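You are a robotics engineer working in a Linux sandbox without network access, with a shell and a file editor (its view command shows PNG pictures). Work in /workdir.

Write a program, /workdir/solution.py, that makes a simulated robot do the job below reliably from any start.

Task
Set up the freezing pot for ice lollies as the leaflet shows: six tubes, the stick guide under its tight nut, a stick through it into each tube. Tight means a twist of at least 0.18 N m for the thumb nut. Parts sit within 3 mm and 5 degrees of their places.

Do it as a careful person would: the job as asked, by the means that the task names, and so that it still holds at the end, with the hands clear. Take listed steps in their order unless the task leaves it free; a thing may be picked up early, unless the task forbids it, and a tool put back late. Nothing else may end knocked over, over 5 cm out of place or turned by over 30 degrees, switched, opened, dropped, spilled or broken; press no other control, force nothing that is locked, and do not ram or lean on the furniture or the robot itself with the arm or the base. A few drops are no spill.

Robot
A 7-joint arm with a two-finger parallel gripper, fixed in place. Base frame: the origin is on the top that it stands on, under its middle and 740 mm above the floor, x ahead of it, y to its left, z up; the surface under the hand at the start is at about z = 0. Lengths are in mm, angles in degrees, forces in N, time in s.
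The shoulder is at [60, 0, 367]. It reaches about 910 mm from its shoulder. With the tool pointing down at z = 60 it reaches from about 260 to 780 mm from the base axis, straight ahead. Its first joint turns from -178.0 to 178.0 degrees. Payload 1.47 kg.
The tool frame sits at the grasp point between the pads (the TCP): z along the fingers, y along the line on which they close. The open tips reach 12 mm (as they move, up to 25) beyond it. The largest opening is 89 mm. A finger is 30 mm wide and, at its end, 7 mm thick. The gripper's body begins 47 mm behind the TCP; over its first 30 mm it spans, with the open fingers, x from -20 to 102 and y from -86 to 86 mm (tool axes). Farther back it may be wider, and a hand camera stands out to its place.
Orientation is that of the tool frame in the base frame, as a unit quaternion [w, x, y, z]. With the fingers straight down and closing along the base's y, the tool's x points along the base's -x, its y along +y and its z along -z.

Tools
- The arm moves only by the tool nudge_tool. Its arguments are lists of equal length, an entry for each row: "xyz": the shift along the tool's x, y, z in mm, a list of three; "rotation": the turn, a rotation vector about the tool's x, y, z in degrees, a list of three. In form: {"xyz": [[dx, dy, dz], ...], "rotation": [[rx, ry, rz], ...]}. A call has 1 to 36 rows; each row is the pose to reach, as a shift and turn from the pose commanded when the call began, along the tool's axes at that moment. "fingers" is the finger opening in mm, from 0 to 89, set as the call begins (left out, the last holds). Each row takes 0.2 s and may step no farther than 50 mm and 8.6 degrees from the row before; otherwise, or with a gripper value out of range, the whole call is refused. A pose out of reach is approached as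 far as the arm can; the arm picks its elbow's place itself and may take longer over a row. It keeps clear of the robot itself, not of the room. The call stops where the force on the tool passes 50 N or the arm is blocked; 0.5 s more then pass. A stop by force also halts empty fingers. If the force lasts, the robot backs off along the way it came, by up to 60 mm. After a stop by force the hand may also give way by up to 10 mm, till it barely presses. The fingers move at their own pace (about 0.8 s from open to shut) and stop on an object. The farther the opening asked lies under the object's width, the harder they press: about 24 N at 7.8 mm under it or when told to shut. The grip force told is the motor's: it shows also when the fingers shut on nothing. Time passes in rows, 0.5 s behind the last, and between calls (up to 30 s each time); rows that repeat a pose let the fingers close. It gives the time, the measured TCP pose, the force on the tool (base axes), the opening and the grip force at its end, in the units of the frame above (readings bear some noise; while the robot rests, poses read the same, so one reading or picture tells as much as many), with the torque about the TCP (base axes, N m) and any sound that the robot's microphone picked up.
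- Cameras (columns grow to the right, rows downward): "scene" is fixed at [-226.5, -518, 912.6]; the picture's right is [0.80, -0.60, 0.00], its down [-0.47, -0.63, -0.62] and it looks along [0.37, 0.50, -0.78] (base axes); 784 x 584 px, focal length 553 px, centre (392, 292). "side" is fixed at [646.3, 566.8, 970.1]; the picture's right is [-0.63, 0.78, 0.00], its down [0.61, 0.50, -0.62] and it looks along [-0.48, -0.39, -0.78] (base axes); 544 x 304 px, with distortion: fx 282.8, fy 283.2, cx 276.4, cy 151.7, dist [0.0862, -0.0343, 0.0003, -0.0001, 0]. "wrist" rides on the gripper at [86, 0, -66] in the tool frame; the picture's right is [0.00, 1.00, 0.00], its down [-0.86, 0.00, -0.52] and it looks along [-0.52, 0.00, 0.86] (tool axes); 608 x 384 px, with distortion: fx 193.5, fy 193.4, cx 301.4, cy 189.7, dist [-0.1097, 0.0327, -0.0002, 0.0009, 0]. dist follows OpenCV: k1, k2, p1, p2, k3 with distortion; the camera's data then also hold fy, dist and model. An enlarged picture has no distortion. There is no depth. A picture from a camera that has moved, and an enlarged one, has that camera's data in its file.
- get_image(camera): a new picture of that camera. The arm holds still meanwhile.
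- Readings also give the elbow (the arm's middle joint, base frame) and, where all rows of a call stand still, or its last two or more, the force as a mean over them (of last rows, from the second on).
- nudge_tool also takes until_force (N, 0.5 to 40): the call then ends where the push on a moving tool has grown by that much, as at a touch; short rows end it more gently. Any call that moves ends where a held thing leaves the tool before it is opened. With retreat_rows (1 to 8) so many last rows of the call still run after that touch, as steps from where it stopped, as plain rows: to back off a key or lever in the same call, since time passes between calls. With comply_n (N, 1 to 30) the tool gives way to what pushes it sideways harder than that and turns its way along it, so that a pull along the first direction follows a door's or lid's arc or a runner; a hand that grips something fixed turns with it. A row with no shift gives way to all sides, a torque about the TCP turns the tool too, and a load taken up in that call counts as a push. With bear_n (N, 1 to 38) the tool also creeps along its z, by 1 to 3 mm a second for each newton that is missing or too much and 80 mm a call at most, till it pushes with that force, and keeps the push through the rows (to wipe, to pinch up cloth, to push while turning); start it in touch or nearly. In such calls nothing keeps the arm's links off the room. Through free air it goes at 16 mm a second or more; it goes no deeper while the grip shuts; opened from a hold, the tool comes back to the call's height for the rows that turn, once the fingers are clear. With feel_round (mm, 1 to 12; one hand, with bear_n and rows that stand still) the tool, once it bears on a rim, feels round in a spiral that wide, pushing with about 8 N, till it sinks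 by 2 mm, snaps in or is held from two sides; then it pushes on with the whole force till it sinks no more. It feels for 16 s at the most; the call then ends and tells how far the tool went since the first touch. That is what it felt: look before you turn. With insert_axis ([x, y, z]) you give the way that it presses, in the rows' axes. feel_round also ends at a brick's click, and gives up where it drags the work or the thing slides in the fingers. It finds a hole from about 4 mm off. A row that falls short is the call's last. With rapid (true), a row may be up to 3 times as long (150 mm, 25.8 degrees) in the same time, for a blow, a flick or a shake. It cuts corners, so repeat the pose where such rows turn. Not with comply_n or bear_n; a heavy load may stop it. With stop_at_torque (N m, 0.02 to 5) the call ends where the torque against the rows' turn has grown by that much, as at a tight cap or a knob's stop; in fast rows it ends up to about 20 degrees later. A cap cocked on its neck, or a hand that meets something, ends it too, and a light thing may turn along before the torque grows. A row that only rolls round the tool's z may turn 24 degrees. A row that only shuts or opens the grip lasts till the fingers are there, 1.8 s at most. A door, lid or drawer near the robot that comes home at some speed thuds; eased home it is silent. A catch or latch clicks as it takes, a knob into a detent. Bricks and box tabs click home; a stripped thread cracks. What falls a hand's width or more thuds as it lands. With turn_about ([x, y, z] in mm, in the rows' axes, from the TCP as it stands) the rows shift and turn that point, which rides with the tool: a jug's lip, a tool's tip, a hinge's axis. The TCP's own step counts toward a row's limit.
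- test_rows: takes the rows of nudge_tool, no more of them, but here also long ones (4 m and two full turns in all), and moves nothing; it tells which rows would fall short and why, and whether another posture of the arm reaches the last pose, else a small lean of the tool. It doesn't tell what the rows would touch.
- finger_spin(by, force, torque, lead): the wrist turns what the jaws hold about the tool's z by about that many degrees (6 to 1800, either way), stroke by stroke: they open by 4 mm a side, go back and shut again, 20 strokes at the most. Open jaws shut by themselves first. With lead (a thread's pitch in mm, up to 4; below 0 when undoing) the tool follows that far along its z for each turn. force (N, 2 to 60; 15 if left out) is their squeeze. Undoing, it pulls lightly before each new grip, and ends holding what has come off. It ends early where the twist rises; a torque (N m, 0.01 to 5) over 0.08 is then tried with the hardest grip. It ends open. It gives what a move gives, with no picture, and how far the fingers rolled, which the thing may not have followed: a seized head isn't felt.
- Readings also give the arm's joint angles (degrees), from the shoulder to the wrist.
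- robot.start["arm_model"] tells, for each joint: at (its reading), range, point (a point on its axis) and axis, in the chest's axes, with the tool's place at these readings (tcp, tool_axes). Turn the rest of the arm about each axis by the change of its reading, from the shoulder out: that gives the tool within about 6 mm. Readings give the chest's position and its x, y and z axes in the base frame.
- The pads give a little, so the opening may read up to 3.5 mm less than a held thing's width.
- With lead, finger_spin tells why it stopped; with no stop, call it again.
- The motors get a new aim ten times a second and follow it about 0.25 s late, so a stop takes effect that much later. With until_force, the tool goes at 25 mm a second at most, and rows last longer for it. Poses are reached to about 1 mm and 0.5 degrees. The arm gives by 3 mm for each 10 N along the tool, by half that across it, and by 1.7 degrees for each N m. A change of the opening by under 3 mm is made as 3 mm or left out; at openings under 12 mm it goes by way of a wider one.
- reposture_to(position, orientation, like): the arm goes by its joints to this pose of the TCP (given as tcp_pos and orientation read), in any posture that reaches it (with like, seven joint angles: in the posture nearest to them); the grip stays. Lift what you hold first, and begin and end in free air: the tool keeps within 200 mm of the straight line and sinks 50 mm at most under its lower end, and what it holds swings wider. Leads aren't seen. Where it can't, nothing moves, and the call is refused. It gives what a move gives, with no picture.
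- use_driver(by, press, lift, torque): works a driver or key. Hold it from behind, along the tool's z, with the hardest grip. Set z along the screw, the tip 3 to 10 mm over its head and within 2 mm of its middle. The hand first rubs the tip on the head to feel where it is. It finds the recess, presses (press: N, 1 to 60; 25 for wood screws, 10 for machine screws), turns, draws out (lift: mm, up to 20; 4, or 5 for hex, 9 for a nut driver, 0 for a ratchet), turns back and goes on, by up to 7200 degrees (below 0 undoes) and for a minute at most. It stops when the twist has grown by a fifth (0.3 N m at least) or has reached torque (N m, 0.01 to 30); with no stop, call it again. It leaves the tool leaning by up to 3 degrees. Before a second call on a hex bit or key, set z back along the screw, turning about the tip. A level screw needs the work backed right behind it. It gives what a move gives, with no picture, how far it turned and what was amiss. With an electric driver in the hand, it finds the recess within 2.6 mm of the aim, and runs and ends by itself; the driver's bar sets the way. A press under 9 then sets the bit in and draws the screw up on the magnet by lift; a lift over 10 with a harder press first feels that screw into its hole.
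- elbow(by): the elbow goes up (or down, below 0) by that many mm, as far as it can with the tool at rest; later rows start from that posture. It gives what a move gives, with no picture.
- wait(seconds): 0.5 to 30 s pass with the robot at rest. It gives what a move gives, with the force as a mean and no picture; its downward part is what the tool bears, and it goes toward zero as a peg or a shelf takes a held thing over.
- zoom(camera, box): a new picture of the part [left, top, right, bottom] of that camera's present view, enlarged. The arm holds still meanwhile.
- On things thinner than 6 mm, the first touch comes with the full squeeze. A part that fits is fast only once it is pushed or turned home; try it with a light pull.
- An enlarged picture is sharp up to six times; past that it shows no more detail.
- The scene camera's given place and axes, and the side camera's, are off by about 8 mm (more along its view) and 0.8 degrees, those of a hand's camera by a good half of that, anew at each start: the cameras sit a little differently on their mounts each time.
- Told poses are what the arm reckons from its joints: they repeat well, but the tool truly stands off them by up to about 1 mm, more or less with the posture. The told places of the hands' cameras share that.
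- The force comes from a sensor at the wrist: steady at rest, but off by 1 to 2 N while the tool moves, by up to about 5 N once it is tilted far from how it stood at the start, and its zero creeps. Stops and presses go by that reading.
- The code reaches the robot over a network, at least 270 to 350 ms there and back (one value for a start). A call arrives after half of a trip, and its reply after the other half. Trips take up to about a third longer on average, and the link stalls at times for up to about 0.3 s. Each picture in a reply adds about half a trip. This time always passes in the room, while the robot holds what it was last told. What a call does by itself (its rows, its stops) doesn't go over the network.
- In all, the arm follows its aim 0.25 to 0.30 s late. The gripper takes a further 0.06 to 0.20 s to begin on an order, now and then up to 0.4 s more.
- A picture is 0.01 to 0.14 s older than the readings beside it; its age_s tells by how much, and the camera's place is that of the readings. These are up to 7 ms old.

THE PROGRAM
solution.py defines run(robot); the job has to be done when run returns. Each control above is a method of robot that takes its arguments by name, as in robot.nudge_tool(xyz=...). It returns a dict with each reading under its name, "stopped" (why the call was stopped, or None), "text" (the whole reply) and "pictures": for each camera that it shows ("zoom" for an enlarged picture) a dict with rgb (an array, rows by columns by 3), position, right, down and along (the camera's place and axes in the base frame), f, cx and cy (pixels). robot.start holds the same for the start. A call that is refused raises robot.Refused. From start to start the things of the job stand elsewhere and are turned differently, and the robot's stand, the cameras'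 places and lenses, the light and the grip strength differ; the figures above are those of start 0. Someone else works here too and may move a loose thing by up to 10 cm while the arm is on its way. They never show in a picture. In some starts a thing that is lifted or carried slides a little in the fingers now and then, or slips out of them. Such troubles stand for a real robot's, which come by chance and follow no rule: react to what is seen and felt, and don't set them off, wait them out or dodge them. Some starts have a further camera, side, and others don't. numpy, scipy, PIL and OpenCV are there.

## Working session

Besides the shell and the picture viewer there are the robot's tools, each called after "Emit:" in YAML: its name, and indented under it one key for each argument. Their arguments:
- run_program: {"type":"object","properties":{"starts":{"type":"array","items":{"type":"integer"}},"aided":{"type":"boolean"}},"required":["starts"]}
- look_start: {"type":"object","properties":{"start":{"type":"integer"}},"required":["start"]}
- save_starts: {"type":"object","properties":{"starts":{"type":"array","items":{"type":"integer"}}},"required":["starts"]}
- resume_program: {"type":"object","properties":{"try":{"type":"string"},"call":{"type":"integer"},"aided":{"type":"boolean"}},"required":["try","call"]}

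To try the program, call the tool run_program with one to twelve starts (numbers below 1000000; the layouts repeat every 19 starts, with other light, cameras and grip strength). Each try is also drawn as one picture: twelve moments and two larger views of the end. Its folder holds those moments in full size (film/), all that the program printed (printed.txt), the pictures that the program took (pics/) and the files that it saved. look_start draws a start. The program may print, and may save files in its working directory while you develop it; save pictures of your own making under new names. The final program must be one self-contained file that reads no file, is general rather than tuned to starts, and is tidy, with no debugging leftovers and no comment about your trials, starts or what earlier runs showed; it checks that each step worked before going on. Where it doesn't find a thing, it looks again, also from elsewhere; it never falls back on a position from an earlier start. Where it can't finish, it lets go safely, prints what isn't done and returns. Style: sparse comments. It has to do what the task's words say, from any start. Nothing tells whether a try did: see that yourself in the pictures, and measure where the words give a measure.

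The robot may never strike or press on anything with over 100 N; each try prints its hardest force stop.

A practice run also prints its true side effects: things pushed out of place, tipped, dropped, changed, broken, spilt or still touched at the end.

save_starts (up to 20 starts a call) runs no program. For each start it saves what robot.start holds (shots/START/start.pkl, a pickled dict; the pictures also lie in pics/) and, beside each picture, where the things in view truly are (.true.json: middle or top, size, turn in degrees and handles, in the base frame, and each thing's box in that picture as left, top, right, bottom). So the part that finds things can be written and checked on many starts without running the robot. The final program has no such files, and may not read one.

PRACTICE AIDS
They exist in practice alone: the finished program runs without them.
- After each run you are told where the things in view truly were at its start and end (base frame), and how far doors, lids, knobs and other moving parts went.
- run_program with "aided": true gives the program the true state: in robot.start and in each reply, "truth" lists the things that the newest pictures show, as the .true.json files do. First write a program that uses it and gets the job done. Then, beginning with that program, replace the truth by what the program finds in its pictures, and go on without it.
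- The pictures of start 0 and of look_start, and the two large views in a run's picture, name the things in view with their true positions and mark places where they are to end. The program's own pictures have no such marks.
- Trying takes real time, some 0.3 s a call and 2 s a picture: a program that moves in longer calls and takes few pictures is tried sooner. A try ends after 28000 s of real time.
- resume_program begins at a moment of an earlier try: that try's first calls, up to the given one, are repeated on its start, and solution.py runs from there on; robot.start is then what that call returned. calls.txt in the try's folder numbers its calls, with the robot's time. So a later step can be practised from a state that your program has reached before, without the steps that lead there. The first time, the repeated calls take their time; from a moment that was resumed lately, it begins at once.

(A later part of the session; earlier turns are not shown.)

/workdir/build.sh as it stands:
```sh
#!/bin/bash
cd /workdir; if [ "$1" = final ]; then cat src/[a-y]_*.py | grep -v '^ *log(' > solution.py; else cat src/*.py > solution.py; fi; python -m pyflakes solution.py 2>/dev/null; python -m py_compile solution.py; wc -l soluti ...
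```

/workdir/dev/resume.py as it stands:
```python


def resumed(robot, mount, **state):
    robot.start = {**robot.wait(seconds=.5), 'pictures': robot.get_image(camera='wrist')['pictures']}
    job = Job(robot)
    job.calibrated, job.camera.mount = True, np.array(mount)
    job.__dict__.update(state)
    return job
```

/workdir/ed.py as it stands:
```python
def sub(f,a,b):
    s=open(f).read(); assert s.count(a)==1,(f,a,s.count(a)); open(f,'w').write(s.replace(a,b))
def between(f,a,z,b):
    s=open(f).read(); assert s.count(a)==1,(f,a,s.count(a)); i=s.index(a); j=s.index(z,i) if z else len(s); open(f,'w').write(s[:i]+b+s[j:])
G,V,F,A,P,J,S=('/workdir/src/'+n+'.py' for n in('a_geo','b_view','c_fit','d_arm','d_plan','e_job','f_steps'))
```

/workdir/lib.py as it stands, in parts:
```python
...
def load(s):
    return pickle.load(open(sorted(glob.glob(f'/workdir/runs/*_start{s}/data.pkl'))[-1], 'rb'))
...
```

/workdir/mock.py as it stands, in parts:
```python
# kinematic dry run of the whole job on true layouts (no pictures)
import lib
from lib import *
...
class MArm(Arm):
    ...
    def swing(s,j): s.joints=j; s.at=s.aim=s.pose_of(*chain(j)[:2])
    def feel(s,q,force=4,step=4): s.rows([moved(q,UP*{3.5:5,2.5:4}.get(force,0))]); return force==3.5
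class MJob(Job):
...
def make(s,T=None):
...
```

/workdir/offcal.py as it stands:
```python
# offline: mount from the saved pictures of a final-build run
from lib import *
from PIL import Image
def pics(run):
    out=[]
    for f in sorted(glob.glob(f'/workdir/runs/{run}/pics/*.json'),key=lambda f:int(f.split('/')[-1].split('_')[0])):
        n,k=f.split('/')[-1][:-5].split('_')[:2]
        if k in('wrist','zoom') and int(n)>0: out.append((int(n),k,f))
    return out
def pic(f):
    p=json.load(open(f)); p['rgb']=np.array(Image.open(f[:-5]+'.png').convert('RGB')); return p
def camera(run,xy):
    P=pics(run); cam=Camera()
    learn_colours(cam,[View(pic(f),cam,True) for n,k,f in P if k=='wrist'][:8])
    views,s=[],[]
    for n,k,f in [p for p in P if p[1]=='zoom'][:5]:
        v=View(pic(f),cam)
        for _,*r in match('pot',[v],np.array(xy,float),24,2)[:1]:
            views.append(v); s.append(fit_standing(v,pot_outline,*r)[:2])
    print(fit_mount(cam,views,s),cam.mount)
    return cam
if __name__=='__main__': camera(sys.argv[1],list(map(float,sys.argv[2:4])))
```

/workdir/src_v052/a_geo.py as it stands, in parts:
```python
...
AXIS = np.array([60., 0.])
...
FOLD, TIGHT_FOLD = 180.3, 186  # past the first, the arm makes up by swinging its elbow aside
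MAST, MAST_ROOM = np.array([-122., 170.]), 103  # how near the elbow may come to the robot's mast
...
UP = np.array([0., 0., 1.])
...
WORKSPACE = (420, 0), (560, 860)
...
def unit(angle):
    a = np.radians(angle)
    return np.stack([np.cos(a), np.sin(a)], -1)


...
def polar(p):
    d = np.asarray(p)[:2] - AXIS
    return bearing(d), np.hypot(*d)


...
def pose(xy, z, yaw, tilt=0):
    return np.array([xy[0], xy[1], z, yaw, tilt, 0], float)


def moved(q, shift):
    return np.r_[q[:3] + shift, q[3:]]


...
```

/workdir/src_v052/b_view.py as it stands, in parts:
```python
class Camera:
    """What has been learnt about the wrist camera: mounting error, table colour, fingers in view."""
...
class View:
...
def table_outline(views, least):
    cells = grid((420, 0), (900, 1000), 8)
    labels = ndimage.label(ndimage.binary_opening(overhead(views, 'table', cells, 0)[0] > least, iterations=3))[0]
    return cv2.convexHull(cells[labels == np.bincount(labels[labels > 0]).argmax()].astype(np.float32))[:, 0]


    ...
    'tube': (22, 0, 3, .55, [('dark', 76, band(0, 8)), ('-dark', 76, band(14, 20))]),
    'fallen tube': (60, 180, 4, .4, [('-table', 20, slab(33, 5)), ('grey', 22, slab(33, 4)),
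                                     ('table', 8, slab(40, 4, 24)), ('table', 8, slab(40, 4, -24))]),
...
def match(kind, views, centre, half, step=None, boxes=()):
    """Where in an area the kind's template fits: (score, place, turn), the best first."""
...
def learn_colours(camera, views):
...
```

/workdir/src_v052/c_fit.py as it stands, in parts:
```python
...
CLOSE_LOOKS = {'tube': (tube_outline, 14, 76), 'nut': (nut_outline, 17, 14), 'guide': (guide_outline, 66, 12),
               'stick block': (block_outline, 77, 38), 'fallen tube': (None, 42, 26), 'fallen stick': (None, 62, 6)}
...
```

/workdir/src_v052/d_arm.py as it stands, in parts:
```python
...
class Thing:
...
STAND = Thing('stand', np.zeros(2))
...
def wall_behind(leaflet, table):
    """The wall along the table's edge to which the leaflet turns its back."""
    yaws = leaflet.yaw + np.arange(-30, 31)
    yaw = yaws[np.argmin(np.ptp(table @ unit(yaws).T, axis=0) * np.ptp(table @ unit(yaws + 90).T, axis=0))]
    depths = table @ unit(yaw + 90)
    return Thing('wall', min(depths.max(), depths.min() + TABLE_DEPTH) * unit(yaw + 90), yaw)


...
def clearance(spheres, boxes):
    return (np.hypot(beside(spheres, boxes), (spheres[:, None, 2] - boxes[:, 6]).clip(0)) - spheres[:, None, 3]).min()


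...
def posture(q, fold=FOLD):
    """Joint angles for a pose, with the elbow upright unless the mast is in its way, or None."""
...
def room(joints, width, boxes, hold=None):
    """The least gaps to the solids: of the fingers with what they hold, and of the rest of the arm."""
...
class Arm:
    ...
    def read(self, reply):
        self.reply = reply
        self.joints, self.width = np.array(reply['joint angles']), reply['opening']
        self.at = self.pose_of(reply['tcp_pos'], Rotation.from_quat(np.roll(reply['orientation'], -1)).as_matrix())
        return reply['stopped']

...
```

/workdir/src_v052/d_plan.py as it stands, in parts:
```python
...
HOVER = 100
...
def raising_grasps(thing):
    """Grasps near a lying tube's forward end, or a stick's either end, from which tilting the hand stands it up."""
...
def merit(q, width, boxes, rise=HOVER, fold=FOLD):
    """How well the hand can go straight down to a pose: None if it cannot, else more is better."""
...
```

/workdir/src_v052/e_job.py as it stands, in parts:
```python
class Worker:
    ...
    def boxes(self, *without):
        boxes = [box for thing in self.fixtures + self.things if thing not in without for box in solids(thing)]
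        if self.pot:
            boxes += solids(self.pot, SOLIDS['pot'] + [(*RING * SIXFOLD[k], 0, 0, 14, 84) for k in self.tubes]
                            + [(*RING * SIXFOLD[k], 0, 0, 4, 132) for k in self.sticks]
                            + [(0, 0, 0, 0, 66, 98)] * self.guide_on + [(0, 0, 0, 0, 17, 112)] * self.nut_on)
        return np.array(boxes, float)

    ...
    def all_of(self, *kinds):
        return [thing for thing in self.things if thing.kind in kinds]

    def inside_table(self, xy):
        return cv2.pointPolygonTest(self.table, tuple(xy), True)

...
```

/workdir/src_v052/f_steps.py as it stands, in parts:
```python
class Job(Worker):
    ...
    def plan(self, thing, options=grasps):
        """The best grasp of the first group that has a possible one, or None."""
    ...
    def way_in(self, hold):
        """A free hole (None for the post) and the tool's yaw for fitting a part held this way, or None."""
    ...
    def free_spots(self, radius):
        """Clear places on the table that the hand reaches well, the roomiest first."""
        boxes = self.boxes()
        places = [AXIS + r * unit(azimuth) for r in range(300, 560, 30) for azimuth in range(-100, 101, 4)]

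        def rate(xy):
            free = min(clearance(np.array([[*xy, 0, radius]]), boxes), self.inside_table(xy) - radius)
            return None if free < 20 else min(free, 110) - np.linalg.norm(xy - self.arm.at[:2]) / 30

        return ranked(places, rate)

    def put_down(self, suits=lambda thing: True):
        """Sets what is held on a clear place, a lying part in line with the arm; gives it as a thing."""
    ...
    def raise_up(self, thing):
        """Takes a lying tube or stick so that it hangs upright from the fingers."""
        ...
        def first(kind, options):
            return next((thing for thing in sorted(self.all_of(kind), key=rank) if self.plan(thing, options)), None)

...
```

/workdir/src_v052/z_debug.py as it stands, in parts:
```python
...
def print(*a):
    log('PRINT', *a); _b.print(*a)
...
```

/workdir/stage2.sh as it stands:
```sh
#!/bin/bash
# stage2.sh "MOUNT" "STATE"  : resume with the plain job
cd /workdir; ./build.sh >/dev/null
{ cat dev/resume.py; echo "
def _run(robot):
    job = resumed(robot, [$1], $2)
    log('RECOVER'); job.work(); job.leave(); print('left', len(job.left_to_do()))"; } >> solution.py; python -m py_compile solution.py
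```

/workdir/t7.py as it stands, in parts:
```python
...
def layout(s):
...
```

```bash
cd /workdir && cat > t61.py <<'E'
from offcal import *
import mock
run='052_start203'
cam=camera(run,(319,189))
P=[p for p in pics(run) if p[1]=='wrist']
views=[View(pic(f),cam,True) for n,k,f in P[-8:]]
learn_colours(cam,views)
table=table_outline(views,.7); print(table.reshape(-1,2).round())
j=mock.make(13); j.table=table
j.things=[t for t in j.things if t.kind not in('tube','guide','nut')]
leaf=j.all_of('leaflet')[0]
j.fixtures=[STAND,wall_behind(leaf,table)]; print(j.fixtures[1],leaf)
j.tubes=set(range(6)); j.guide_on=j.nut_on=j.tight=True
order=sorted(range(6),key=j.distance_of); j.sticks=set(order[:2])
pickle.dump(table,open('table203.pkl','wb'))
j.arm.swing(posture(pose((501,-93),100,-12)))
sp=j.free_spots(CLOSE_LOOKS['fallen stick'][1]); print(CLOSE_LOOKS['fallen stick'][1],len(sp))
for xy in sp:
    az,r=polar(xy); o=''
    for g, in raising_grasps(Thing('fallen stick',xy,az)):
        o+='-' if merit(g.pose,28,j.boxes()) is None else 'Y'
    print(round(az),round(r),o,end=' | ')
E
OMP_NUM_THREADS=1 python t61.py
```

```text
(array([318.18, 189.14]), np.float64(46.56584128921938), True) [-1.1  -1.71 -0.32 -0.08  0.44  0.41]
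[[ 792.  112.]
 [ 664.  832.]
 [ 640.  856.]
 [ 384.  856.]
 [ -72.  848.]
 [ -96.  824.]
 [ -96. -432.]
 [ -72. -456.]
 [ 264. -464.]
 [ 304. -464.]
 [ 768. -456.]
 [ 792. -432.]]
Thing(kind='wall', xy=array([792.,   0.]), yaw=np.float64(-90.0), z=0.0, slope=0.0, doubtful=False) Thing(kind='leaflet', xy=array([581., 310.]), yaw=-93.0, z=0.0, slope=0.0, doubtful=False)
62 238
-12 450 --Y----- | -12 480 --Y----- | -12 420 --Y----- | -16 450 --Y----- | -16 480 --Y----- | -12 510 --Y----- | -20 450 --Y----- | -16 510 --Y----- | -20 480 --Y----- | -12 540 --Y----- | -20 510 --Y----- | -24 450 --Y----- | -16 540 --Y----- | -24 480 --Y----- | -20 540 --Y----- | -24 510 --Y----- | -28 480 --Y----- | -24 540 --Y----- | -28 510 --Y----- | -28 540 --Y----- | -32 480 --Y----- | -32 510 --Y----- | -32 540 --Y----- | -36 480 --Y----- | -40 450 --Y----- | -28 450 --Y----- | -36 450 --Y----- | -8 540 --Y----- | -32 450 --Y----- | -16 420 --Y----- | -8 510 --Y----- | -8 480 --Y----- | -8 450 --Y----- | -36 510 --Y----- | -8 420 --Y----- | 64 510 --Y----- | 68 480 --Y----- | 72 450 --Y----- | 76 420 --Y----- | -8 390 --Y----- | 64 540 --Y----- | 68 510 --Y----- | 72 480 --Y----- | 76 450 --Y----- | 80 420 --Y----- | 68 540 --Y----- | 72 510 --Y----- | 76 480 --Y----- | 84 420 --Y----- | 80 450 --Y----- | 72 540 --Y----- | 76 510 --Y----- | 84 450 --Y----- | 80 480 --Y----- | -20 420 --Y----- | 76 540 --Y----- | 84 480 --Y----- | 80 510 --Y----- | 88 450 --Y----- | -44 420 --Y----- | 88 420 --Y----- | 88 480 --Y----- | 84 510 --Y----- | 80 540 --Y----- | 88 510 --Y----- | 84 540 --Y----- | -52 390 --Y----- | 88 540 --Y----- | -84 300 --Y----- | -12 390 --Y----- | -40 480 --Y----- | 60 510 --Y----- | -80 300 --Y----- | -88 300 --Y----- | -48 420 --Y----- | -44 450 --Y----- | 88 390 --Y-----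 | 84 390 --Y----- | -24 420 --Y----- | -40 420 --Y----- | -60 360 --Y----- | 64 480 --Y----- | 72 420 --Y----- | 80 390 --Y----- | 68 450 --Y----- | -36 540 --Y----- | -48 390 --Y----- | -16 390 --Y----- | 60 540 --Y----- | -76 300 --Y----- | -72 330 --Y----- | -28 420 --Y----- | -36 420 --Y----- | 76 390 --Y----- | -56 360 --Y----- | -32 420 --Y----- | -68 330 --Y----- | -56 390 --Y----- | -4 360 --Y----- | -92 300 --Y----- | -8 360 --Y----- | -64 360 --Y----- | -76 330 --Y----- | -40 510 --Y----- | -4 480 --Y----- | -4 510 --Y----- | -4 450 --Y----- | -4 540 --Y----- | -4 390 --Y----- | -4 420 --Y----- | -52 420 --Y----- | -44 390 --Y----- | -20 390 --Y----- | -52 360 --Y----- | -64 330 --Y----- | -80 330 --Y----- | -72 300 --Y----- | 92 390 --Y----- | -44 480 --Y----- | 72 390 --Y----- | -48 450 --Y----- | 60 480 --Y----- | 92 420 --Y----- | 56 510 --Y----- | -4 330 --Y----- | -12 360 --Y----- | 92 450 --Y----- | -84 330 --Y----- | 68 420 --Y----- | 64 450 --Y----- | -68 360 --Y----- | 92 480 --Y----- | -60 390 --Y----- | -88 330 --Y----- | 92 510 --Y----- | -92 330 --Y----- | 88 360 --Y----- | -60 330 --Y----- | 92 360 --Y----- | -40 390 --Y----- | 92 540 --Y----- | 84 360 --Y----- | -48 360 --Y----- | -24 390 --Y----- | 80 360 --Y----- | -16 360 --Y----- | -96 300 --Y----- | -68 300 --Y----- | 0 330 --Y----- | 0 360 --Y----- | -72 360 --Y----- | -40 540 --Y----- | -56 420 --Y----- | -36 390 --Y----- | -56 330 --Y----- | -28 390 --Y----- | -96 330 --Y----- | 76 360 --Y----- | -8 330 --Y----- | 56 540 --Y----- | -32 390 --Y----- | 56 480 --Y----- | 72 360 --Y----- | -64 390 --Y----- | -44 510 --Y----- | -52 450 --Y----- | 68 390 --Y----- | 0 300 --Y----- | -76 360 --Y----- | 96 360 --Y----- | 0 390 --Y----- | -48 480 --Y----- | 60 450 --Y----- | -4 300 --Y----- | -44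 360 --Y----- | -64 300 --Y----- | 64 420 --Y----- | -52 330 --Y----- | -20 360 --Y----- | 0 420 --Y----- | 96 390 --Y----- | 0 450 -YY----- | -80 360 --Y----- | 0 480 --Y----- | 52 510 --Y----- | -12 330 --Y----- | 96 420 --Y----- | -60 420 --Y----- | 0 510 --Y----- | -68 390 --Y----- | 52 480 --Y----- | -100 300 --Y----- | 0 540 --Y----- | -84 360 --Y----- | 4 330 --Y----- | 96 450 --Y----- | -60 300 --Y----- | -48 330 --Y----- | 4 360 -------- | -40 360 --Y----- | 68 360 --Y----- | -88 360 --Y----- | 88 330 --Y----- | 92 330 --Y----- | -96 360 --Y----- | -24 360 --Y----- | 84 330 --Y----- | -92 360 --Y----- | 96 480 --Y----- | -100 330 --Y----- | 96 330 --Y----- | -8 300 --Y----- | -56 450 --Y----- | 80 330 --Y----- | -16 330 --Y----- | 56 450 --Y----- | -72 390 --Y----- | -44 540 --Y----- | 96 510 --Y----- | 4 300 --Y----- | 64 390 --Y----- | 100 330 --Y----- | -56 300 --Y----- | 76 330 --Y----- | -100 360 --Y----- | 60 420 --Y----- | -52 480 --Y----- | 48 480 -------- | -64 420 --Y----- | -48 510 --Y----- | 96 540 --Y----- | 72 330 --Y----- | 68 330 --Y----- | 52 540 --Y----- | 100 360 --Y----- | -76 390 --Y----- | 100 390 --Y----- | 100 420 --Y----- | 
```

```bash
cd /workdir && cat > t62.py <<'E'
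from mock import *
j=make(13); j.table=pickle.load(open('table203.pkl','rb'))
j.things=[t for t in j.things if t.kind not in('tube','guide','nut')]
leaf=j.all_of('leaflet')[0]
j.fixtures=[STAND,wall_behind(leaf,j.table)]
j.tubes=set(range(6)); j.guide_on=j.nut_on=j.tight=True
B=j.boxes()
def why(q):
    a,b=posture(q),posture(moved(q,HOVER*UP))
    if a is None: return 'p'
    if b is None: return 'a'
    if np.abs(a-b).max()>70: return 'j'
    f,bd=room(a,28,B)
    if f<2: return 'f'
    if bd<5: return 'b'
    return 'Y'
for az in range(-60,91,10):
    print(f'{az:4d}',end=' ')
    for r in range(330,760,60):
        xy=AXIS+r*unit(az); G=[g for g, in raising_grasps(Thing('fallen stick',xy,az))]
        print(r,''.join(why(G[i].pose) for i in (0,1,5,7)),end='  ')
    print()
xy=AXIS+510*unit(-20); G=[g for g, in raising_grasps(Thing('fallen stick',xy,-20))]
for g in G:
    a=posture(g.pose); print(g.pose.round(), a, a is not None and room(a,28,B))
print(FOLD,TIGHT_FOLD,MAST,MAST_ROOM)
E
OMP_NUM_THREADS=1 python t62.py
```

```text
 -60 330 pppp  390 pppp  450 pbpp  510 pbbp  570 pYYY  630 pYYY  690 pYYY  750 pYYY  
 -50 330 pppp  390 pppp  450 pbpp  510 pbbp  570 pbbb  630 pYYY  690 pYYY  750 pYYY  
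 -40 330 pppp  390 pppp  450 pbpp  510 pbbp  570 pbbb  630 pYbb  690 pYYY  750 pYYY  
 -30 330 pppp  390 pppp  450 pbpp  510 pbbp  570 pbbb  630 pbbb  690 pYYY  750 pYYY  
 -20 330 pppp  390 pppp  450 pbpp  510 pbbp  570 pbbb  630 pYbb  690 pYYY  750 pYYY  
 -10 330 pppp  390 pppp  450 pbpp  510 pbbp  570 pbbb  630 pYYY  690 pYYY  750 pYYY  
   0 330 pppp  390 pppp  450 pYpp  510 pbbp  570 pYbb  630 pYYY  690 pYYY  750 pYYY  
  10 330 pppp  390 pppp  450 pYpp  510 pffp  570 pfff  630 pfff  690 pfff  750 pbff  
  20 330 pppp  390 pppp  450 pfpp  510 pffp  570 pfff  630 pfff  690 pfff  750 pfff  
  30 330 pppp  390 pppp  450 pfpp  510 pffp  570 pfff  630 pfff  690 pfff  750 pfff  
  40 330 pppp  390 pppp  450 pfpp  510 pffp  570 pfff  630 pfff  690 pfff  750 pfff  
  50 330 pppp  390 pppp  450 pfpp  510 pbfp  570 pbbb  630 pbbb  690 pfff  750 pfff  
  60 330 pppp  390 pppp  450 pfpp  510 pbbp  570 pbbb  630 pbbb  690 pYbb  750 pYYY  
  70 330 pppp  390 pppp  450 pbpp  510 pbbp  570 pbbb  630 pYbb  690 pYYY  750 pYYY  
  80 330 pppp  390 pppp  450 pbpp  510 pbbp  570 pbbb  630 pYYY  690 pYYY  750 pYYY  
  90 330 pppp  390 pppp  450 pbpp  510 pbbp  570 pYbb  630 pYYY  690 pYYY  750 pYYY  
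[ 588. -192.   29.  160.   50.    0.] None False
[ 490. -157.   29.  340.   50.    0.] [-20.    58.24   0.   143.81  -0.   -72.05   0.  ] (np.float64(125.43952207553289), np.float64(-31.132661158310995))
[ 578. -189.   31.  -20.  -25.    0.] [-20.    61.28   0.    71.37  -0.    72.35  -0.  ] (np.float64(193.87677242634834), np.float64(40.587511744544514))
[ 501. -160.   31.  160.  -25.    0.] None False
[ 592. -194.   27.  160.   60.    0.] None False
[ 487. -155.   27.  340.   60.    0.] [-20.    68.69  -0.   138.89  -0.   -87.57   0.  ] (np.float64(116.55295417518712), np.float64(-34.285557449693805))
[ 593. -194.   26.  160.   65.    0.] None False
[ 485. -155.   26.  340.   65.    0.] None False
180.3 186 [-122.  170.] 103
```

```bash
cd /workdir && cat > mktables.py <<'E'
from offcal import *
T={}
for s in range(190,209):
    run=glob.glob(f'runs/0[45][72]_start{s}')[0].split('/')[-1]
    cam=Camera(); P=[p for p in pics(run) if p[1]=='wrist'][:8]
    views=[View(pic(f),cam,True) for n,k,f in P]; learn_colours(cam,views)
    T[s%19]=table_outline(views,.7); print(s%19,run,T[s%19].reshape(-1,2).min(0),T[s%19].reshape(-1,2).max(0))
pickle.dump(T,open('tables.pkl','wb'))
E
python mktables.py
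cat > t63.py <<'E'
# recovery of a fallen tube / stick on every layout, with the real table outline and wall
from mock import *
from multiprocessing import Pool
TAB=pickle.load(open('tables.pkl','rb'))
def real(s):
    j=make(s); j.table=TAB[s]; j.fixtures=[STAND,wall_behind(j.all_of('leaflet')[0],j.table)]; return j
def drop(j,kind,rng):
    B=j.boxes()
    while True:
        xy=j.pot.xy+rng.uniform(-260,260,2)
        t=Thing(kind,xy,rng.uniform(-180,180))
        if j.inside_table(xy)>80 and clearance(np.array([[*xy,0,65]]),B)>10 and j.plan(t): j.things.append(t); return
def one(s):
    out=[]; rng=np.random.default_rng(s)
    for kind,n in [('tube',0),('tube',3),('tube',5),('stick',0),('stick',3),('stick',5)]:
        j=real(s); order=sorted(range(6),key=j.distance_of); t0=time.time()
        if kind=='stick':
            j.things=[t for t in j.things if t.kind not in('tube','fallen tube','guide','nut')]
            j.tubes=set(range(6)); j.guide_on=j.nut_on=j.tight=True; j.sticks=set(order[:n])
        else: j.tubes=set(order[:n])
        for t in sorted(j.all_of(kind,'fallen '+kind),key=lambda t:np.linalg.norm(t.xy-j.pot.xy))[:n+1]: j.things.remove(t)
        drop(j,'fallen '+kind,rng); thing=j.things[-1]
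        try:
            j.raise_up(thing); r=polar(j.g.pose)[1]
            if kind=='tube': j.put_down()
            else: assert j.way_in(j.hold)
            out.append(f"{kind[0]}{n}:{j.out[1]}@{r:.0f}({time.time()-t0:.0f}s)")
        except Trouble as e: out.append(f'{kind[0]}{n}:!!{e}')
    return f'{s:2d} '+' '.join(out)
if __name__=='__main__':
    with Pool(2) as p: print('\n'.join(p.map(one,range(19))))
E
OMP_NUM_THREADS=1 timeout 560 python t63.py
```

```text
0 047_start190 [ -96. -656.] [800. 656.]
1 047_start191 [  -8. -880.] [1240.  680.]
2 047_start192 [  80. -872.] [1320.  656.]
3 047_start193 [-112. -808.] [1232.  744.]
4 047_start194 [-104. -456.] [800. 872.]
5 047_start195 [-216. -888.] [1160.  664.]
6 047_start196 [-176. -912.] [648. 416.]
7 047_start197 [-104. -480.] [800. 864.]
8 047_start198 [-104. -560.] [800. 752.]
9 047_start199 [-136. -744.] [1168.  768.]
10 052_start200 [ -80. -744.] [1272.  808.]
11 052_start201 [-168. -800.] [1208.  704.]
12 052_start202 [-104. -672.] [800. 656.]
13 052_start203 [-104. -456.] [792. 864.]
14 052_start204 [-216. -840.] [1112.  688.]
15 052_start205 [ -96. -456.] [792. 864.]
16 052_start206 [-128. -808.] [1224.  728.]
17 052_start207 [-112. -560.] [800. 784.]
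18 052_start208 [-120. -808.] [1232.  728.]multiprocessing.pool.RemoteTraceback: 
"""
Traceback (most recent call last):
  File "/workdir/t63.py", line 26, in one
    else: assert j.way_in(j.hold)
                 ~~~~~~~~^^^^^^^^
AssertionError
"""

The above exception was the direct cause of the following exception:

Traceback (most recent call last):
  File "/workdir/t63.py", line 31, in <module>
    with Pool(2) as p: print('\n'.join(p.map(one,range(19))))
                                       ~~~~~^^^^^^^^^^^^^^^
AssertionError
```

```bash
cd /workdir && sed -i "s/else: assert j.way_in(j.hold)/elif not j.way_in(j.hold): raise Trouble('NOWAY'+j.out[1])/" t63.py && OMP_NUM_THREADS=1 timeout 570 python t63.py
```

```text
multiprocessing.pool.RemoteTraceback: 
"""
Traceback (most recent call last):
  File "/workdir/t63.py", line 16, in one
    j=real(s); order=sorted(range(6),key=j.distance_of); t0=time.time()
  File "/workdir/t63.py", line 6, in real
    j=make(s); j.table=TAB[s]; j.fixtures=[STAND,wall_behind(j.all_of('leaflet')[0],j.table)]; return j
                                                             ~~~~~~~~~~~~~~~~~~~^^^
IndexError: list index out of range
"""

The above exception was the direct cause of the following exception:

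Traceback (most recent call last):
  File "/workdir/t63.py", line 31, in <module>
    with Pool(2) as p: print('\n'.join(p.map(one,range(19))))
                                       ~~~~~^^^^^^^^^^^^^^^
IndexError: list index out of range
```

```bash
cd /workdir && python - <<'E'
from offcal import *
from t7 import layout
from collections import Counter
L={}
for s in range(190,209):
    c=Counter(t.kind for t in layout(s%19))
    if not c['leaflet'] or not c['stick block'] or not c['tube block']:
        run=glob.glob(f'runs/0[45][72]_start{s}')[0].split('/')[-1]
        cam=Camera(); P=[p for p in pics(run) if p[1]=='wrist'][:8]
        views=[View(pic(f),cam,True) for n,k,f in P]; learn_colours(cam,views)
        L[s%19]=[(k,*match(k,views,*WORKSPACE)[0][1:]) for k in ('leaflet','stick block','tube block') if not c[k]]
        print(s%19,c,L[s%19])
pickle.dump(L,open('extra.pkl','wb'))
E
python - <<'E'
import re
s=open('/workdir/t63.py').read()
s=s.replace("j=make(s); j.table=TAB[s];","j=make(s); j.things+=[Thing(*e) for e in pickle.load(open('extra.pkl','rb')).get(s,[])]; j.table=TAB[s];")
s=s.replace("with Pool(2) as p: print('\\n'.join(p.map(one,range(19))))","with Pool(2) as p:\n        for l in p.imap(one,range(19)): print(l,flush=True)")
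open('/workdir/t63.py','w').write(s)
E
OMP_NUM_THREADS=1 timeout 520 python t63.py
```

```text
0 Counter({'stick': 6, 'tube': 5, 'pot': 1, 'fallen tube': 1, 'guide': 1, 'nut': 1, 'stick block': 1, 'leaflet': 1}) [('tube block', array([238., 370.]), np.float64(79.2))]
1 Counter({'tube': 6, 'stick': 6, 'pot': 1, 'guide': 1, 'nut': 1, 'stick block': 1, 'leaflet': 1}) [('tube block', array([ 766., -308.]), np.float64(136.8))]
2 Counter({'stick': 6, 'tube': 5, 'pot': 1, 'fallen tube': 1, 'guide': 1, 'nut': 1, 'tube block': 1}) [('leaflet', array([900.,  20.]), np.float64(320.72727272727275)), ('stick block', array([ 682., -374.]), np.float64(151.57894736842104))]
3 Counter({'tube': 6, 'stick': 6, 'pot': 1, 'guide': 1, 'nut': 1, 'tube block': 1, 'leaflet': 1}) [('stick block', array([ 226., -338.]), np.float64(66.3157894736842))]
4 Counter({'tube': 6, 'stick': 6, 'pot': 1, 'guide': 1, 'nut': 1, 'tube block': 1, 'leaflet': 1}) [('stick block', array([ 274., -212.]), np.float64(56.8421052631579))]
5 Counter({'tube': 6, 'stick': 6, 'pot': 1, 'guide': 1, 'nut': 1, 'leaflet': 1, 'tube block': 1}) [('stick block', array([  94., -332.]), np.float64(66.3157894736842))]
6 Counter({'tube': 6, 'stick': 6, 'pot': 1, 'guide': 1, 'nut': 1, 'stick block': 1}) [('leaflet', array([ -20., -390.]), np.float64(98.18181818181819)), ('tube block', array([ 268., -608.]), np.float64(93.6))]
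7 Counter({'tube': 6, 'stick': 6, 'pot': 1, 'guide': 1, 'nut': 1, 'leaflet': 1}) [('stick block', array([ 280., -224.]), np.float64(85.26315789473684)), ('tube block', array([286., 556.]), np.float64(93.6))]
8 Counter({'tube': 6, 'stick': 6, 'pot': 1, 'guide': 1, 'nut': 1, 'leaflet': 1, 'tube block': 1}) [('stick block', array([ 232., -314.]), np.float64(123.15789473684211))]
9 Counter({'tube': 6, 'stick': 6, 'pot': 1, 'guide': 1, 'nut': 1, 'stick block': 1, 'leaflet': 1}) [('tube block', array([622., 298.]), np.float64(43.2))]
10 Counter({'tube': 6, 'stick': 6, 'pot': 1, 'guide': 1, 'nut': 1, 'leaflet': 1}) [('stick block', array([ 298., -248.]), np.float64(66.3157894736842)), ('tube block', array([736., 334.]), np.float64(43.2))]
11 Counter({'tube': 6, 'stick': 6, 'pot': 1, 'guide': 1, 'nut': 1, 'leaflet': 1}) [('stick block', array([ 130., -302.]), np.float64(37.89473684210526)), ('tube block', array([634., 232.]), np.float64(50.4))]
12 Counter({'tube': 6, 'stick': 6, 'pot': 1, 'guide': 1, 'nut': 1, 'stick block': 1}) [('leaflet', array([670.,  80.]), np.float64(268.3636363636364)), ('tube block', array([286., 358.]), np.float64(93.6))]
13 Counter({'tube': 6, 'stick': 6, 'pot': 1, 'guide': 1, 'nut': 1, 'leaflet': 1}) [('stick block', array([ 250., -128.]), np.float64(94.73684210526316)), ('tube block', array([274., 562.]), np.float64(93.6))]
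14 Counter({'tube': 6, 'stick': 6, 'pot': 1, 'guide': 1, 'nut': 1, 'leaflet': 1}) [('stick block', array([  76., -374.]), np.float64(56.8421052631579)), ('tube block', array([556., 226.]), np.float64(43.2))]
15 Counter({'tube': 6, 'stick': 6, 'pot': 1, 'guide': 1, 'nut': 1, 'leaflet': 1}) [('stick block', array([ 256., -200.]), np.float64(113.6842105263158)), ('tube block', array([286., 550.]), np.float64(93.6))]
16 Counter({'tube': 6, 'stick': 6, 'pot': 1, 'guide': 1, 'nut': 1, 'tube block': 1, 'leaflet': 1}) [('stick block', array([  76., -218.]), np.float64(18.94736842105263))]
17 Counter({'tube': 6, 'stick': 6, 'pot': 1, 'guide': 1, 'nut': 1, 'tube block': 1, 'leaflet': 1}) [('stick block', array([ 292., -308.]), np.float64(56.8421052631579))]
18 Counter({'tube': 6, 'stick': 6, 'pot': 1, 'guide': 1, 'nut': 1, 'tube block': 1, 'stick block': 1}) [('leaflet', array([ 710., -230.]), np.float64(216.0))]
 0 t0:F50@451(0s) t3:F50@421(0s) t5:F-25@476(0s) s0:F50@488(1s) s3:F50@428(0s) s5:F60@454(0s)
 1 t0:F50@511(0s) t3:F-25@566(0s) t5:F-25@566(0s) s0:F50@458(1s) s3:F50@458(0s) s5:F60@454(0s)
 2 t0:F50@511(0s) t3:F-25@506(0s) t5:F-25@506(0s) s0:F50@458(1s) s3:F50@458(0s) s5:!!NOWAYF60
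 3 t0:F-25@446(0s) t3:F-25@566(0s) t5:F50@511(0s) s0:!!NOWAYF50 s3:!!NOWAYF50 s5:!!NOWAYF50
 4 t0:F50@421(0s) t3:F-25@476(1s) t5:F50@421(0s) s0:!!NOWAYF50 s3:!!NOWAYF50 s5:!!NOWAYF50
 5 t0:F50@451(0s) t3:F50@451(0s) t5:F50@421(0s) s0:F50@488(1s) s3:F50@488(1s) s5:F50@488(1s)
 6 t0:F-25@446(0s) t3:F-25@446(0s) t5:F50@391(0s) s0:F50@398(1s) s3:F50@398(0s) s5:F50@398(0s)
 7 t0:F-25@506(0s) t3:F-25@506(0s) t5:F-25@506(0s) s0:F50@428(1s) s3:F50@428(1s) s5:!!NOWAYF50
 8 t0:F50@421(1s) t3:F-25@476(0s) t5:F-25@476(0s) s0:F50@428(1s) s3:!!NOWAYF50 s5:!!NOWAYF50
 9 t0:F50@481(0s) t3:F50@481(0s) t5:F-25@506(0s) s0:F50@488(1s) s3:F50@488(1s) s5:F60@484(0s)
10 t0:F50@481(0s) t3:F50@451(0s) t5:F-25@566(0s) s0:F50@428(1s) s3:F50@428(0s) s5:F50@458(0s)
11 t0:F-25@506(0s) t3:F50@451(0s) t5:F50@511(0s) s0:!!NOWAYF50 s3:!!NOWAYF50 s5:!!NOWAYF50
12 t0:F-25@566(0s) t3:F-25@536(0s) t5:F50@481(0s) s0:F50@488(1s) s3:F50@488(1s) s5:!!NOWAYF50
13 t0:F-25@566(2s) t3:F-25@566(2s) t5:F50@511(2s) s0:!!NOWAYF50 s3:!!NOWAYF50 s5:!!NOWAYF50
14 t0:F50@511(1s) t3:F50@511(0s) t5:F50@511(0s) s0:!!there is no room to put the fallen stick down s3:F50@488(1s) s5:F50@488(1s)
15 t0:F-25@446(0s) t3:F50@391(0s) t5:F-25@446(0s) s0:!!NOWAYF50 s3:!!NOWAYF50 s5:!!NOWAYF50
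16 t0:F50@421(0s) t3:F50@421(0s) t5:F-25@506(0s) s0:!!NOWAYF50 s3:!!NOWAYF50 s5:!!NOWAYF60
17 t0:F50@511(0s) t3:F-25@566(0s) t5:F-25@566(0s) s0:!!NOWAYF50 s3:!!NOWAYF50 s5:!!NOWAYF50
18 t0:F50@451(1s) t3:F50@451(1s) t5:F-25@476(0s) s0:!!NOWAYF50 s3:!!NOWAYF50 s5:!!NOWAYF50
```

```bash
cd /workdir && sed -i 's/{3.5:5,2.5:4}/{3.5:5,2.5:10-float(os.environ.get("DZ",0))}/; s/^import lib$/import lib, os/' mock.py && for dz in 0 2; do echo DZ $dz; DZ=$dz OMP_NUM_THREADS=1 timeout 250 python t63.py | sed 's/t0.*s0/s0/'; done; grep -h "propped stick\|fallen stick" runs/*/log.txt | grep -v close | head -5
```

```text
DZ 0
 0 s0:F50@488(1s) s3:F50@428(0s) s5:F60@454(0s)
 1 s0:F50@458(0s) s3:F50@458(0s) s5:F60@454(0s)
 2 s0:F50@458(0s) s3:F50@458(0s) s5:F60@454(1s)
 3 s0:F50@398(1s) s3:F50@398(1s) s5:F50@458(0s)
 4 s0:F50@458(1s) s3:F50@458(0s) s5:F50@458(0s)
 5 s0:F50@488(1s) s3:F50@488(1s) s5:F50@488(0s)
 6 s0:F50@398(1s) s3:F50@398(0s) s5:F50@398(0s)
 7 s0:F50@428(1s) s3:F50@428(0s) s5:F50@428(0s)
 8 s0:F50@428(1s) s3:F50@428(0s) s5:F50@428(0s)
 9 s0:F50@488(1s) s3:F50@488(1s) s5:F60@484(0s)
10 s0:F50@428(1s) s3:F50@428(0s) s5:F50@458(0s)
11 s0:F50@428(1s) s3:F50@428(1s) s5:F50@428(0s)
12 s0:F50@488(0s) s3:F50@488(1s) s5:F50@488(0s)
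13 s0:F50@488(2s) s3:F50@428(0s) s5:F50@458(0s)
14 s0:!!there is no room to put the fallen stick down s3:F50@488(1s) s5:F50@488(0s)
15 s0:F50@398(1s) s3:F50@398(0s) s5:F50@398(0s)
16 s0:F50@428(1s) s3:F50@428(1s) s5:F60@454(1s)
17 s0:F50@428(1s) s3:F50@428(1s) s5:F50@428(0s)
18 s0:F50@428(1s) s3:F50@488(0s) s5:F50@428(0s)
DZ 2
 0 s0:F50@488(1s) s3:F50@428(0s) s5:F60@454(0s)
 1 s0:F50@458(0s) s3:F50@458(0s) s5:F60@454(0s)
 2 s0:F50@458(0s) s3:F50@458(0s) s5:F60@454(1s)
 3 s0:F50@398(1s) s3:F50@398(1s) s5:F50@458(0s)
 4 s0:F50@458(1s) s3:F50@458(0s) s5:F50@458(0s)
 5 s0:F50@488(1s) s3:F50@488(1s) s5:F50@488(1s)
 6 s0:F50@398(1s) s3:F50@398(0s) s5:F50@398(0s)
 7 s0:F50@428(1s) s3:F50@428(0s) s5:F50@428(0s)
 8 s0:F50@428(1s) s3:F50@428(0s) s5:F50@428(0s)
 9 s0:F50@488(1s) s3:F50@488(1s) s5:F60@484(0s)
10 s0:F50@428(1s) s3:F50@428(0s) s5:F50@458(0s)
11 s0:F50@428(1s) s3:F50@428(1s) s5:F50@428(0s)
12 s0:F50@488(0s) s3:F50@488(1s) s5:F50@488(0s)
13 s0:F50@488(1s) s3:F50@428(0s) s5:F50@458(0s)
14 s0:!!there is no room to put the fallen stick down s3:F50@488(1s) s5:F50@488(0s)
15 s0:F50@398(1s) s3:F50@398(0s) s5:F50@398(0s)
16 s0:F50@428(1s) s3:F50@428(1s) s5:F60@454(1s)
17 s0:F50@428(1s) s3:F50@428(1s) s5:F50@428(0s)
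18 s0:F50@428(1s) s3:F50@488(0s) s5:F50@428(0s)
PRINT Trouble: the fingers missed the fallen stick
PRINT Trouble: the fingers missed the fallen stick
STAGED drop fallen stick pot [ 500. -234.  126.  -28.   -0.   -0.]
STAGED drop fallen stick lift [415. -15. 120.  65.  -0.   0.]
STAGED drop fallen stick lift [413. -16. 105.  65.  -0.  -0.]
```

```bash
cd /workdir && python - <<'E'
from ed import *
sub(S,"for r in range(300, 560, 30) for azimuth","for r in range(300, 760, 30) for azimuth")
sub(S,"""            return None if free < 20 else min(free, 110) - np.linalg.norm(xy - self.arm.at[:2]) / 30
""","""            way = np.linalg.norm(xy - self.arm.at[:2]) / 30 + max(0, polar(xy)[1] - 540) / 2
            return None if free < 20 else min(free, 110) - way
""")
sub(S,'"""Clear places on the table that the hand reaches well, the roomiest first."""','"""Clear places on the table, first the roomy ones that the hand reaches well."""')
E
for dz in 1 4 -2; do echo DZ $dz; DZ=$dz OMP_NUM_THREADS=1 timeout 180 python t63.py | awk '{printf "%s | ", $0} END{print ""}' | sed 's/([0-9]s)//g'; done
```

```text
DZ 1
 0 t0:F50@451 t3:F50@421 t5:F-25@476 s0:F50@488 s3:F50@428 s5:F60@454 |  1 t0:F50@511 t3:F-25@566 t5:F-25@566 s0:F50@458 s3:F50@458 s5:F60@454 |  2 t0:F50@511 t3:F-25@506 t5:F-25@506 s0:F50@458 s3:F50@458 s5:F60@454 |  3 t0:F-25@446 t3:F-25@566 t5:F50@511 s0:F50@398 s3:F50@398 s5:F50@458 |  4 t0:F50@421 t3:F-25@476 t5:F50@541 s0:F50@458 s3:F50@458 s5:F50@458 |  5 t0:F50@451 t3:F50@451 t5:F50@421 s0:F50@488 s3:F50@488 s5:F50@488 |  6 t0:F-25@446 t3:F-25@446 t5:F50@391 s0:F50@398 s3:F50@398 s5:F50@398 |  7 t0:F-25@506 t3:F-25@506 t5:F-25@506 s0:F50@428 s3:F50@428 s5:F50@428 |  8 t0:F50@421 t3:F-25@476 t5:F-25@476 s0:F50@428 s3:F50@428 s5:F50@428 |  9 t0:F50@481 t3:F50@481 t5:F-25@506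 s0:F50@488 s3:F50@488 s5:F60@484 | 10 t0:F50@481 t3:F50@451 t5:F-25@566 s0:F50@428 s3:F50@428 s5:F50@458 | 11 t0:F-25@506 t3:F50@451 t5:F50@511 s0:F50@428 s3:F50@428 s5:F50@428 | 12 t0:F-25@566 t3:F-25@536 t5:F50@481 s0:F50@488 s3:F50@488 s5:F50@488 | 13 t0:F-25@596 t3:F-25@596 t5:F50@541 s0:F50@518 s3:F50@428 s5:F50@458 | 14 t0:F50@511 t3:F50@541 t5:F50@541 s0:F50@548 s3:F50@578 s5:F50@548 | 15 t0:F-25@446 t3:F50@391 t5:F-25@446 s0:F50@398 s3:F50@398 s5:F50@398 | 16 t0:F50@421 t3:F50@421 t5:F-25@506 s0:F50@428 s3:F50@428 s5:F60@454 | 17 t0:F50@511 t3:F-25@566 t5:F-25@566 s0:F50@428 s3:F50@428 s5:F50@428 | 18 t0:F50@451 t3:F50@451 t5:F-25@476 s0:F50@428 s3:F50@518 s5:F50@428 | 
DZ 4
 0 t0:F50@451 t3:F50@421 t5:F-25@476 s0:F50@488 s3:F50@428 s5:F60@454 |  1 t0:F50@511 t3:F-25@566 t5:F-25@566 s0:F50@458 s3:F50@458 s5:F60@454 |  2 t0:F50@511 t3:F-25@506 t5:F-25@506 s0:F50@458 s3:F50@458 s5:!!NOWAYF60 |  3 t0:F-25@446 t3:F-25@566 t5:F50@511 s0:F50@398 s3:F50@398 s5:F50@458 |  4 t0:F50@421 t3:F-25@476 t5:F50@541 s0:F50@458 s3:F50@458 s5:F50@458 |  5 t0:F50@451 t3:F50@451 t5:F50@421 s0:F50@488 s3:F50@488 s5:F50@488 |  6 t0:F-25@446 t3:F-25@446 t5:F50@391 s0:F50@398 s3:F50@398 s5:F50@398 |  7 t0:F-25@506 t3:F-25@506 t5:F-25@506 s0:F50@428 s3:F50@428 s5:!!NOWAYF50 |  8 t0:F50@421 t3:F-25@476 t5:F-25@476 s0:F50@428 s3:F50@428 s5:F50@428 |  9 t0:F50@481 t3:F50@481 t5:F-25@506 s0:F50@488 s3:F50@488 s5:F60@484 | 10 t0:F50@481 t3:F50@451 t5:F-25@566 s0:F50@428 s3:F50@428 s5:F50@458 | 11 t0:F-25@506 t3:F50@451 t5:F50@511 s0:F50@428 s3:F50@428 s5:F50@428 | 12 t0:F-25@566 t3:F-25@536 t5:F50@481 s0:F50@488 s3:F50@488 s5:!!NOWAYF50 | 13 t0:F-25@596 t3:F-25@596 t5:F50@541 s0:F50@518 s3:F50@428 s5:F50@458 | 14 t0:F50@511 t3:F50@541 t5:F50@541 s0:F50@548 s3:F50@578 s5:F50@548 | 15 t0:F-25@446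 t3:F50@391 t5:F-25@446 s0:F50@398 s3:F50@398 s5:F50@398 | 16 t0:F50@421 t3:F50@421 t5:F-25@506 s0:F50@428 s3:F50@428 s5:!!NOWAYF60 | 17 t0:F50@511 t3:F-25@566 t5:F-25@566 s0:F50@428 s3:F50@428 s5:F50@428 | 18 t0:F50@451 t3:F50@451 t5:F-25@476 s0:F50@428 s3:F50@518 s5:F50@428 | 
DZ -2
 0 t0:F50@451 t3:F50@421 t5:F-25@476 s0:F50@488 s3:F50@428 s5:F60@454 |  1 t0:F50@511 t3:F-25@566 t5:F-25@566 s0:F50@458 s3:F50@458 s5:F60@454 |  2 t0:F50@511 t3:F-25@506 t5:F-25@506 s0:F50@458 s3:F50@458 s5:F60@454 |  3 t0:F-25@446 t3:F-25@566 t5:F50@511 s0:F50@398 s3:F50@398 s5:F50@458 |  4 t0:F50@421 t3:F-25@476 t5:F50@541 s0:F50@458 s3:F50@458 s5:F50@458 |  5 t0:F50@451 t3:F50@451 t5:F50@421 s0:F50@488 s3:F50@488 s5:F50@488 |  6 t0:F-25@446 t3:F-25@446 t5:F50@391 s0:F50@398 s3:F50@398 s5:F50@398 |  7 t0:F-25@506 t3:F-25@506 t5:F-25@506 s0:F50@428 s3:F50@428 s5:F50@428 |  8 t0:F50@421 t3:F-25@476 t5:F-25@476 s0:F50@428 s3:F50@428 s5:F50@428 |  9 t0:F50@481 t3:F50@481 t5:F-25@506 s0:F50@488 s3:F50@488 s5:F60@484 | 10 t0:F50@481 t3:F50@451 t5:F-25@566 s0:F50@428 s3:F50@428 s5:F50@458 | 11 t0:F-25@506 t3:F50@451 t5:F50@511 s0:F50@428 s3:F50@428 s5:F50@428 | 12 t0:F-25@566 t3:F-25@536 t5:F50@481 s0:F50@488 s3:F50@488 s5:F50@488 | 13 t0:F-25@596 t3:F-25@596 t5:F50@541 s0:F50@518 s3:F50@428 s5:F50@458 | 14 t0:F50@511 t3:F50@541 t5:F50@541 s0:F50@548 s3:F50@578 s5:F50@548 | 15 t0:F-25@446 t3:F50@391 t5:F-25@446 s0:F50@398 s3:F50@398 s5:F50@398 | 16 t0:F50@421 t3:F50@421 t5:F-25@506 s0:F50@428 s3:F50@428 s5:F60@454 | 17 t0:F50@511 t3:F-25@566 t5:F-25@566 s0:F50@428 s3:F50@428 s5:F50@428 | 18 t0:F50@451 t3:F50@451 t5:F-25@476 s0:F50@428 s3:F50@518 s5:F50@428 | 
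```

```bash
cd /workdir && ./stage2.sh "-1.1,-1.71,-0.32,-0.08,0.44,0.41" "tubes=set(range(6)), guide_on=True, nut_on=True, tight=True" && tail -8 solution.py
```

```text
    job = Job(robot)
    job.calibrated, job.camera.mount = True, np.array(mount)
    job.__dict__.update(state)
    return job

def _run(robot):
    job = resumed(robot, [-1.1,-1.71,-0.32,-0.08,0.44,0.41], tubes=set(range(6)), guide_on=True, nut_on=True, tight=True)
    log('RECOVER'); job.work(); job.leave(); print('left', len(job.left_to_do()))
```

Emit:
resume_program:
  try: "052_start203"
  call: 799

```text
start 203: the program ran to its end; ended at 1934 s after 165 calls; force stops 0; side effects: none; picture: runs/053_start203/film.png
truly, at the start (base frame, mm): freezing pot middle [319.0, 189.0, 56.0], turned 167.0 degrees; lolly tube middle [393.0, 555.0, 38.0], turned -163.0 degrees; lolly tube middle [142.0, 482.0, 38.0], turned -113.0 degrees; lolly tube middle [84.0, 606.0, 38.0], turned 153.0 degrees; lolly tube middle [419.0, 408.0, 38.0], turned -29.0 degrees; lolly tube middle [287.0, 404.0, 38.0], turned 52.0 degrees; lolly tube middle [156.0, 342.0, 38.0], turned 37.0 degrees; stick guide middle [465.0, -43.0, 6.0], turned -116.0 degrees; bamboo stick middle [203.0, -116.0, 68.0], turned -80.0 degrees; bamboo stick middle [210.0, -160.0, 68.0], turned -80.0 degrees; bamboo stick middle [247.0, -109.0, 68.0], turned -80.0 degrees; bamboo stick middle [254.0, -152.0, 68.0], turned -80.0 degrees; bamboo stick middle [291.0, -101.0, 68.0], turned -80.0 degrees; bamboo stick middle [299.0, -144.0, 68.0], turned -80.0 degrees; thumb nut middle [378.0, 630.0, 7.0], turned -144.0 degrees; leaflet middle [581.0, 310.0, 133.0], turned -93.0 degrees
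truly, at the end (base frame, mm): freezing pot middle [319.0, 189.0, 56.0], turned 166.0 degrees; lolly tube middle [372.0, 176.0, 46.0], turned 152.0 degrees; lolly tube middle [303.0, 243.0, 46.0], turned -117.0 degrees; lolly tube middle [358.0, 230.0, 46.0], turned 49.0 degrees; lolly tube middle [334.0, 136.0, 46.0], turned 0.0 degrees; lolly tube middle [280.0, 149.0, 46.0], turned 25.0 degrees; lolly tube middle [263.0, 203.0, 46.0], turned -18.0 degrees; stick guide middle [319.0, 189.0, 91.0], turned -74.0 degrees; bamboo stick middle [357.0, 229.0, 72.0], turned -139.0 degrees; bamboo stick middle [372.0, 176.0, 72.0], turned -25.0 degrees; bamboo stick middle [263.0, 202.0, 72.0], turned -13.0 degrees; bamboo stick middle [302.0, 242.0, 72.0], turned -13.0 degrees; bamboo stick middle [279.0, 148.0, 72.0], turned -24.0 degrees; bamboo stick middle [334.0, 135.0, 72.0], turned -33.0 degrees; thumb nut middle [319.0, 189.0, 104.0], turned -141.0 degrees; leaflet middle [581.0, 310.0, 133.0], turned -93.0 degrees
Trouble: no stick was found that the hand can get at
left 0
```

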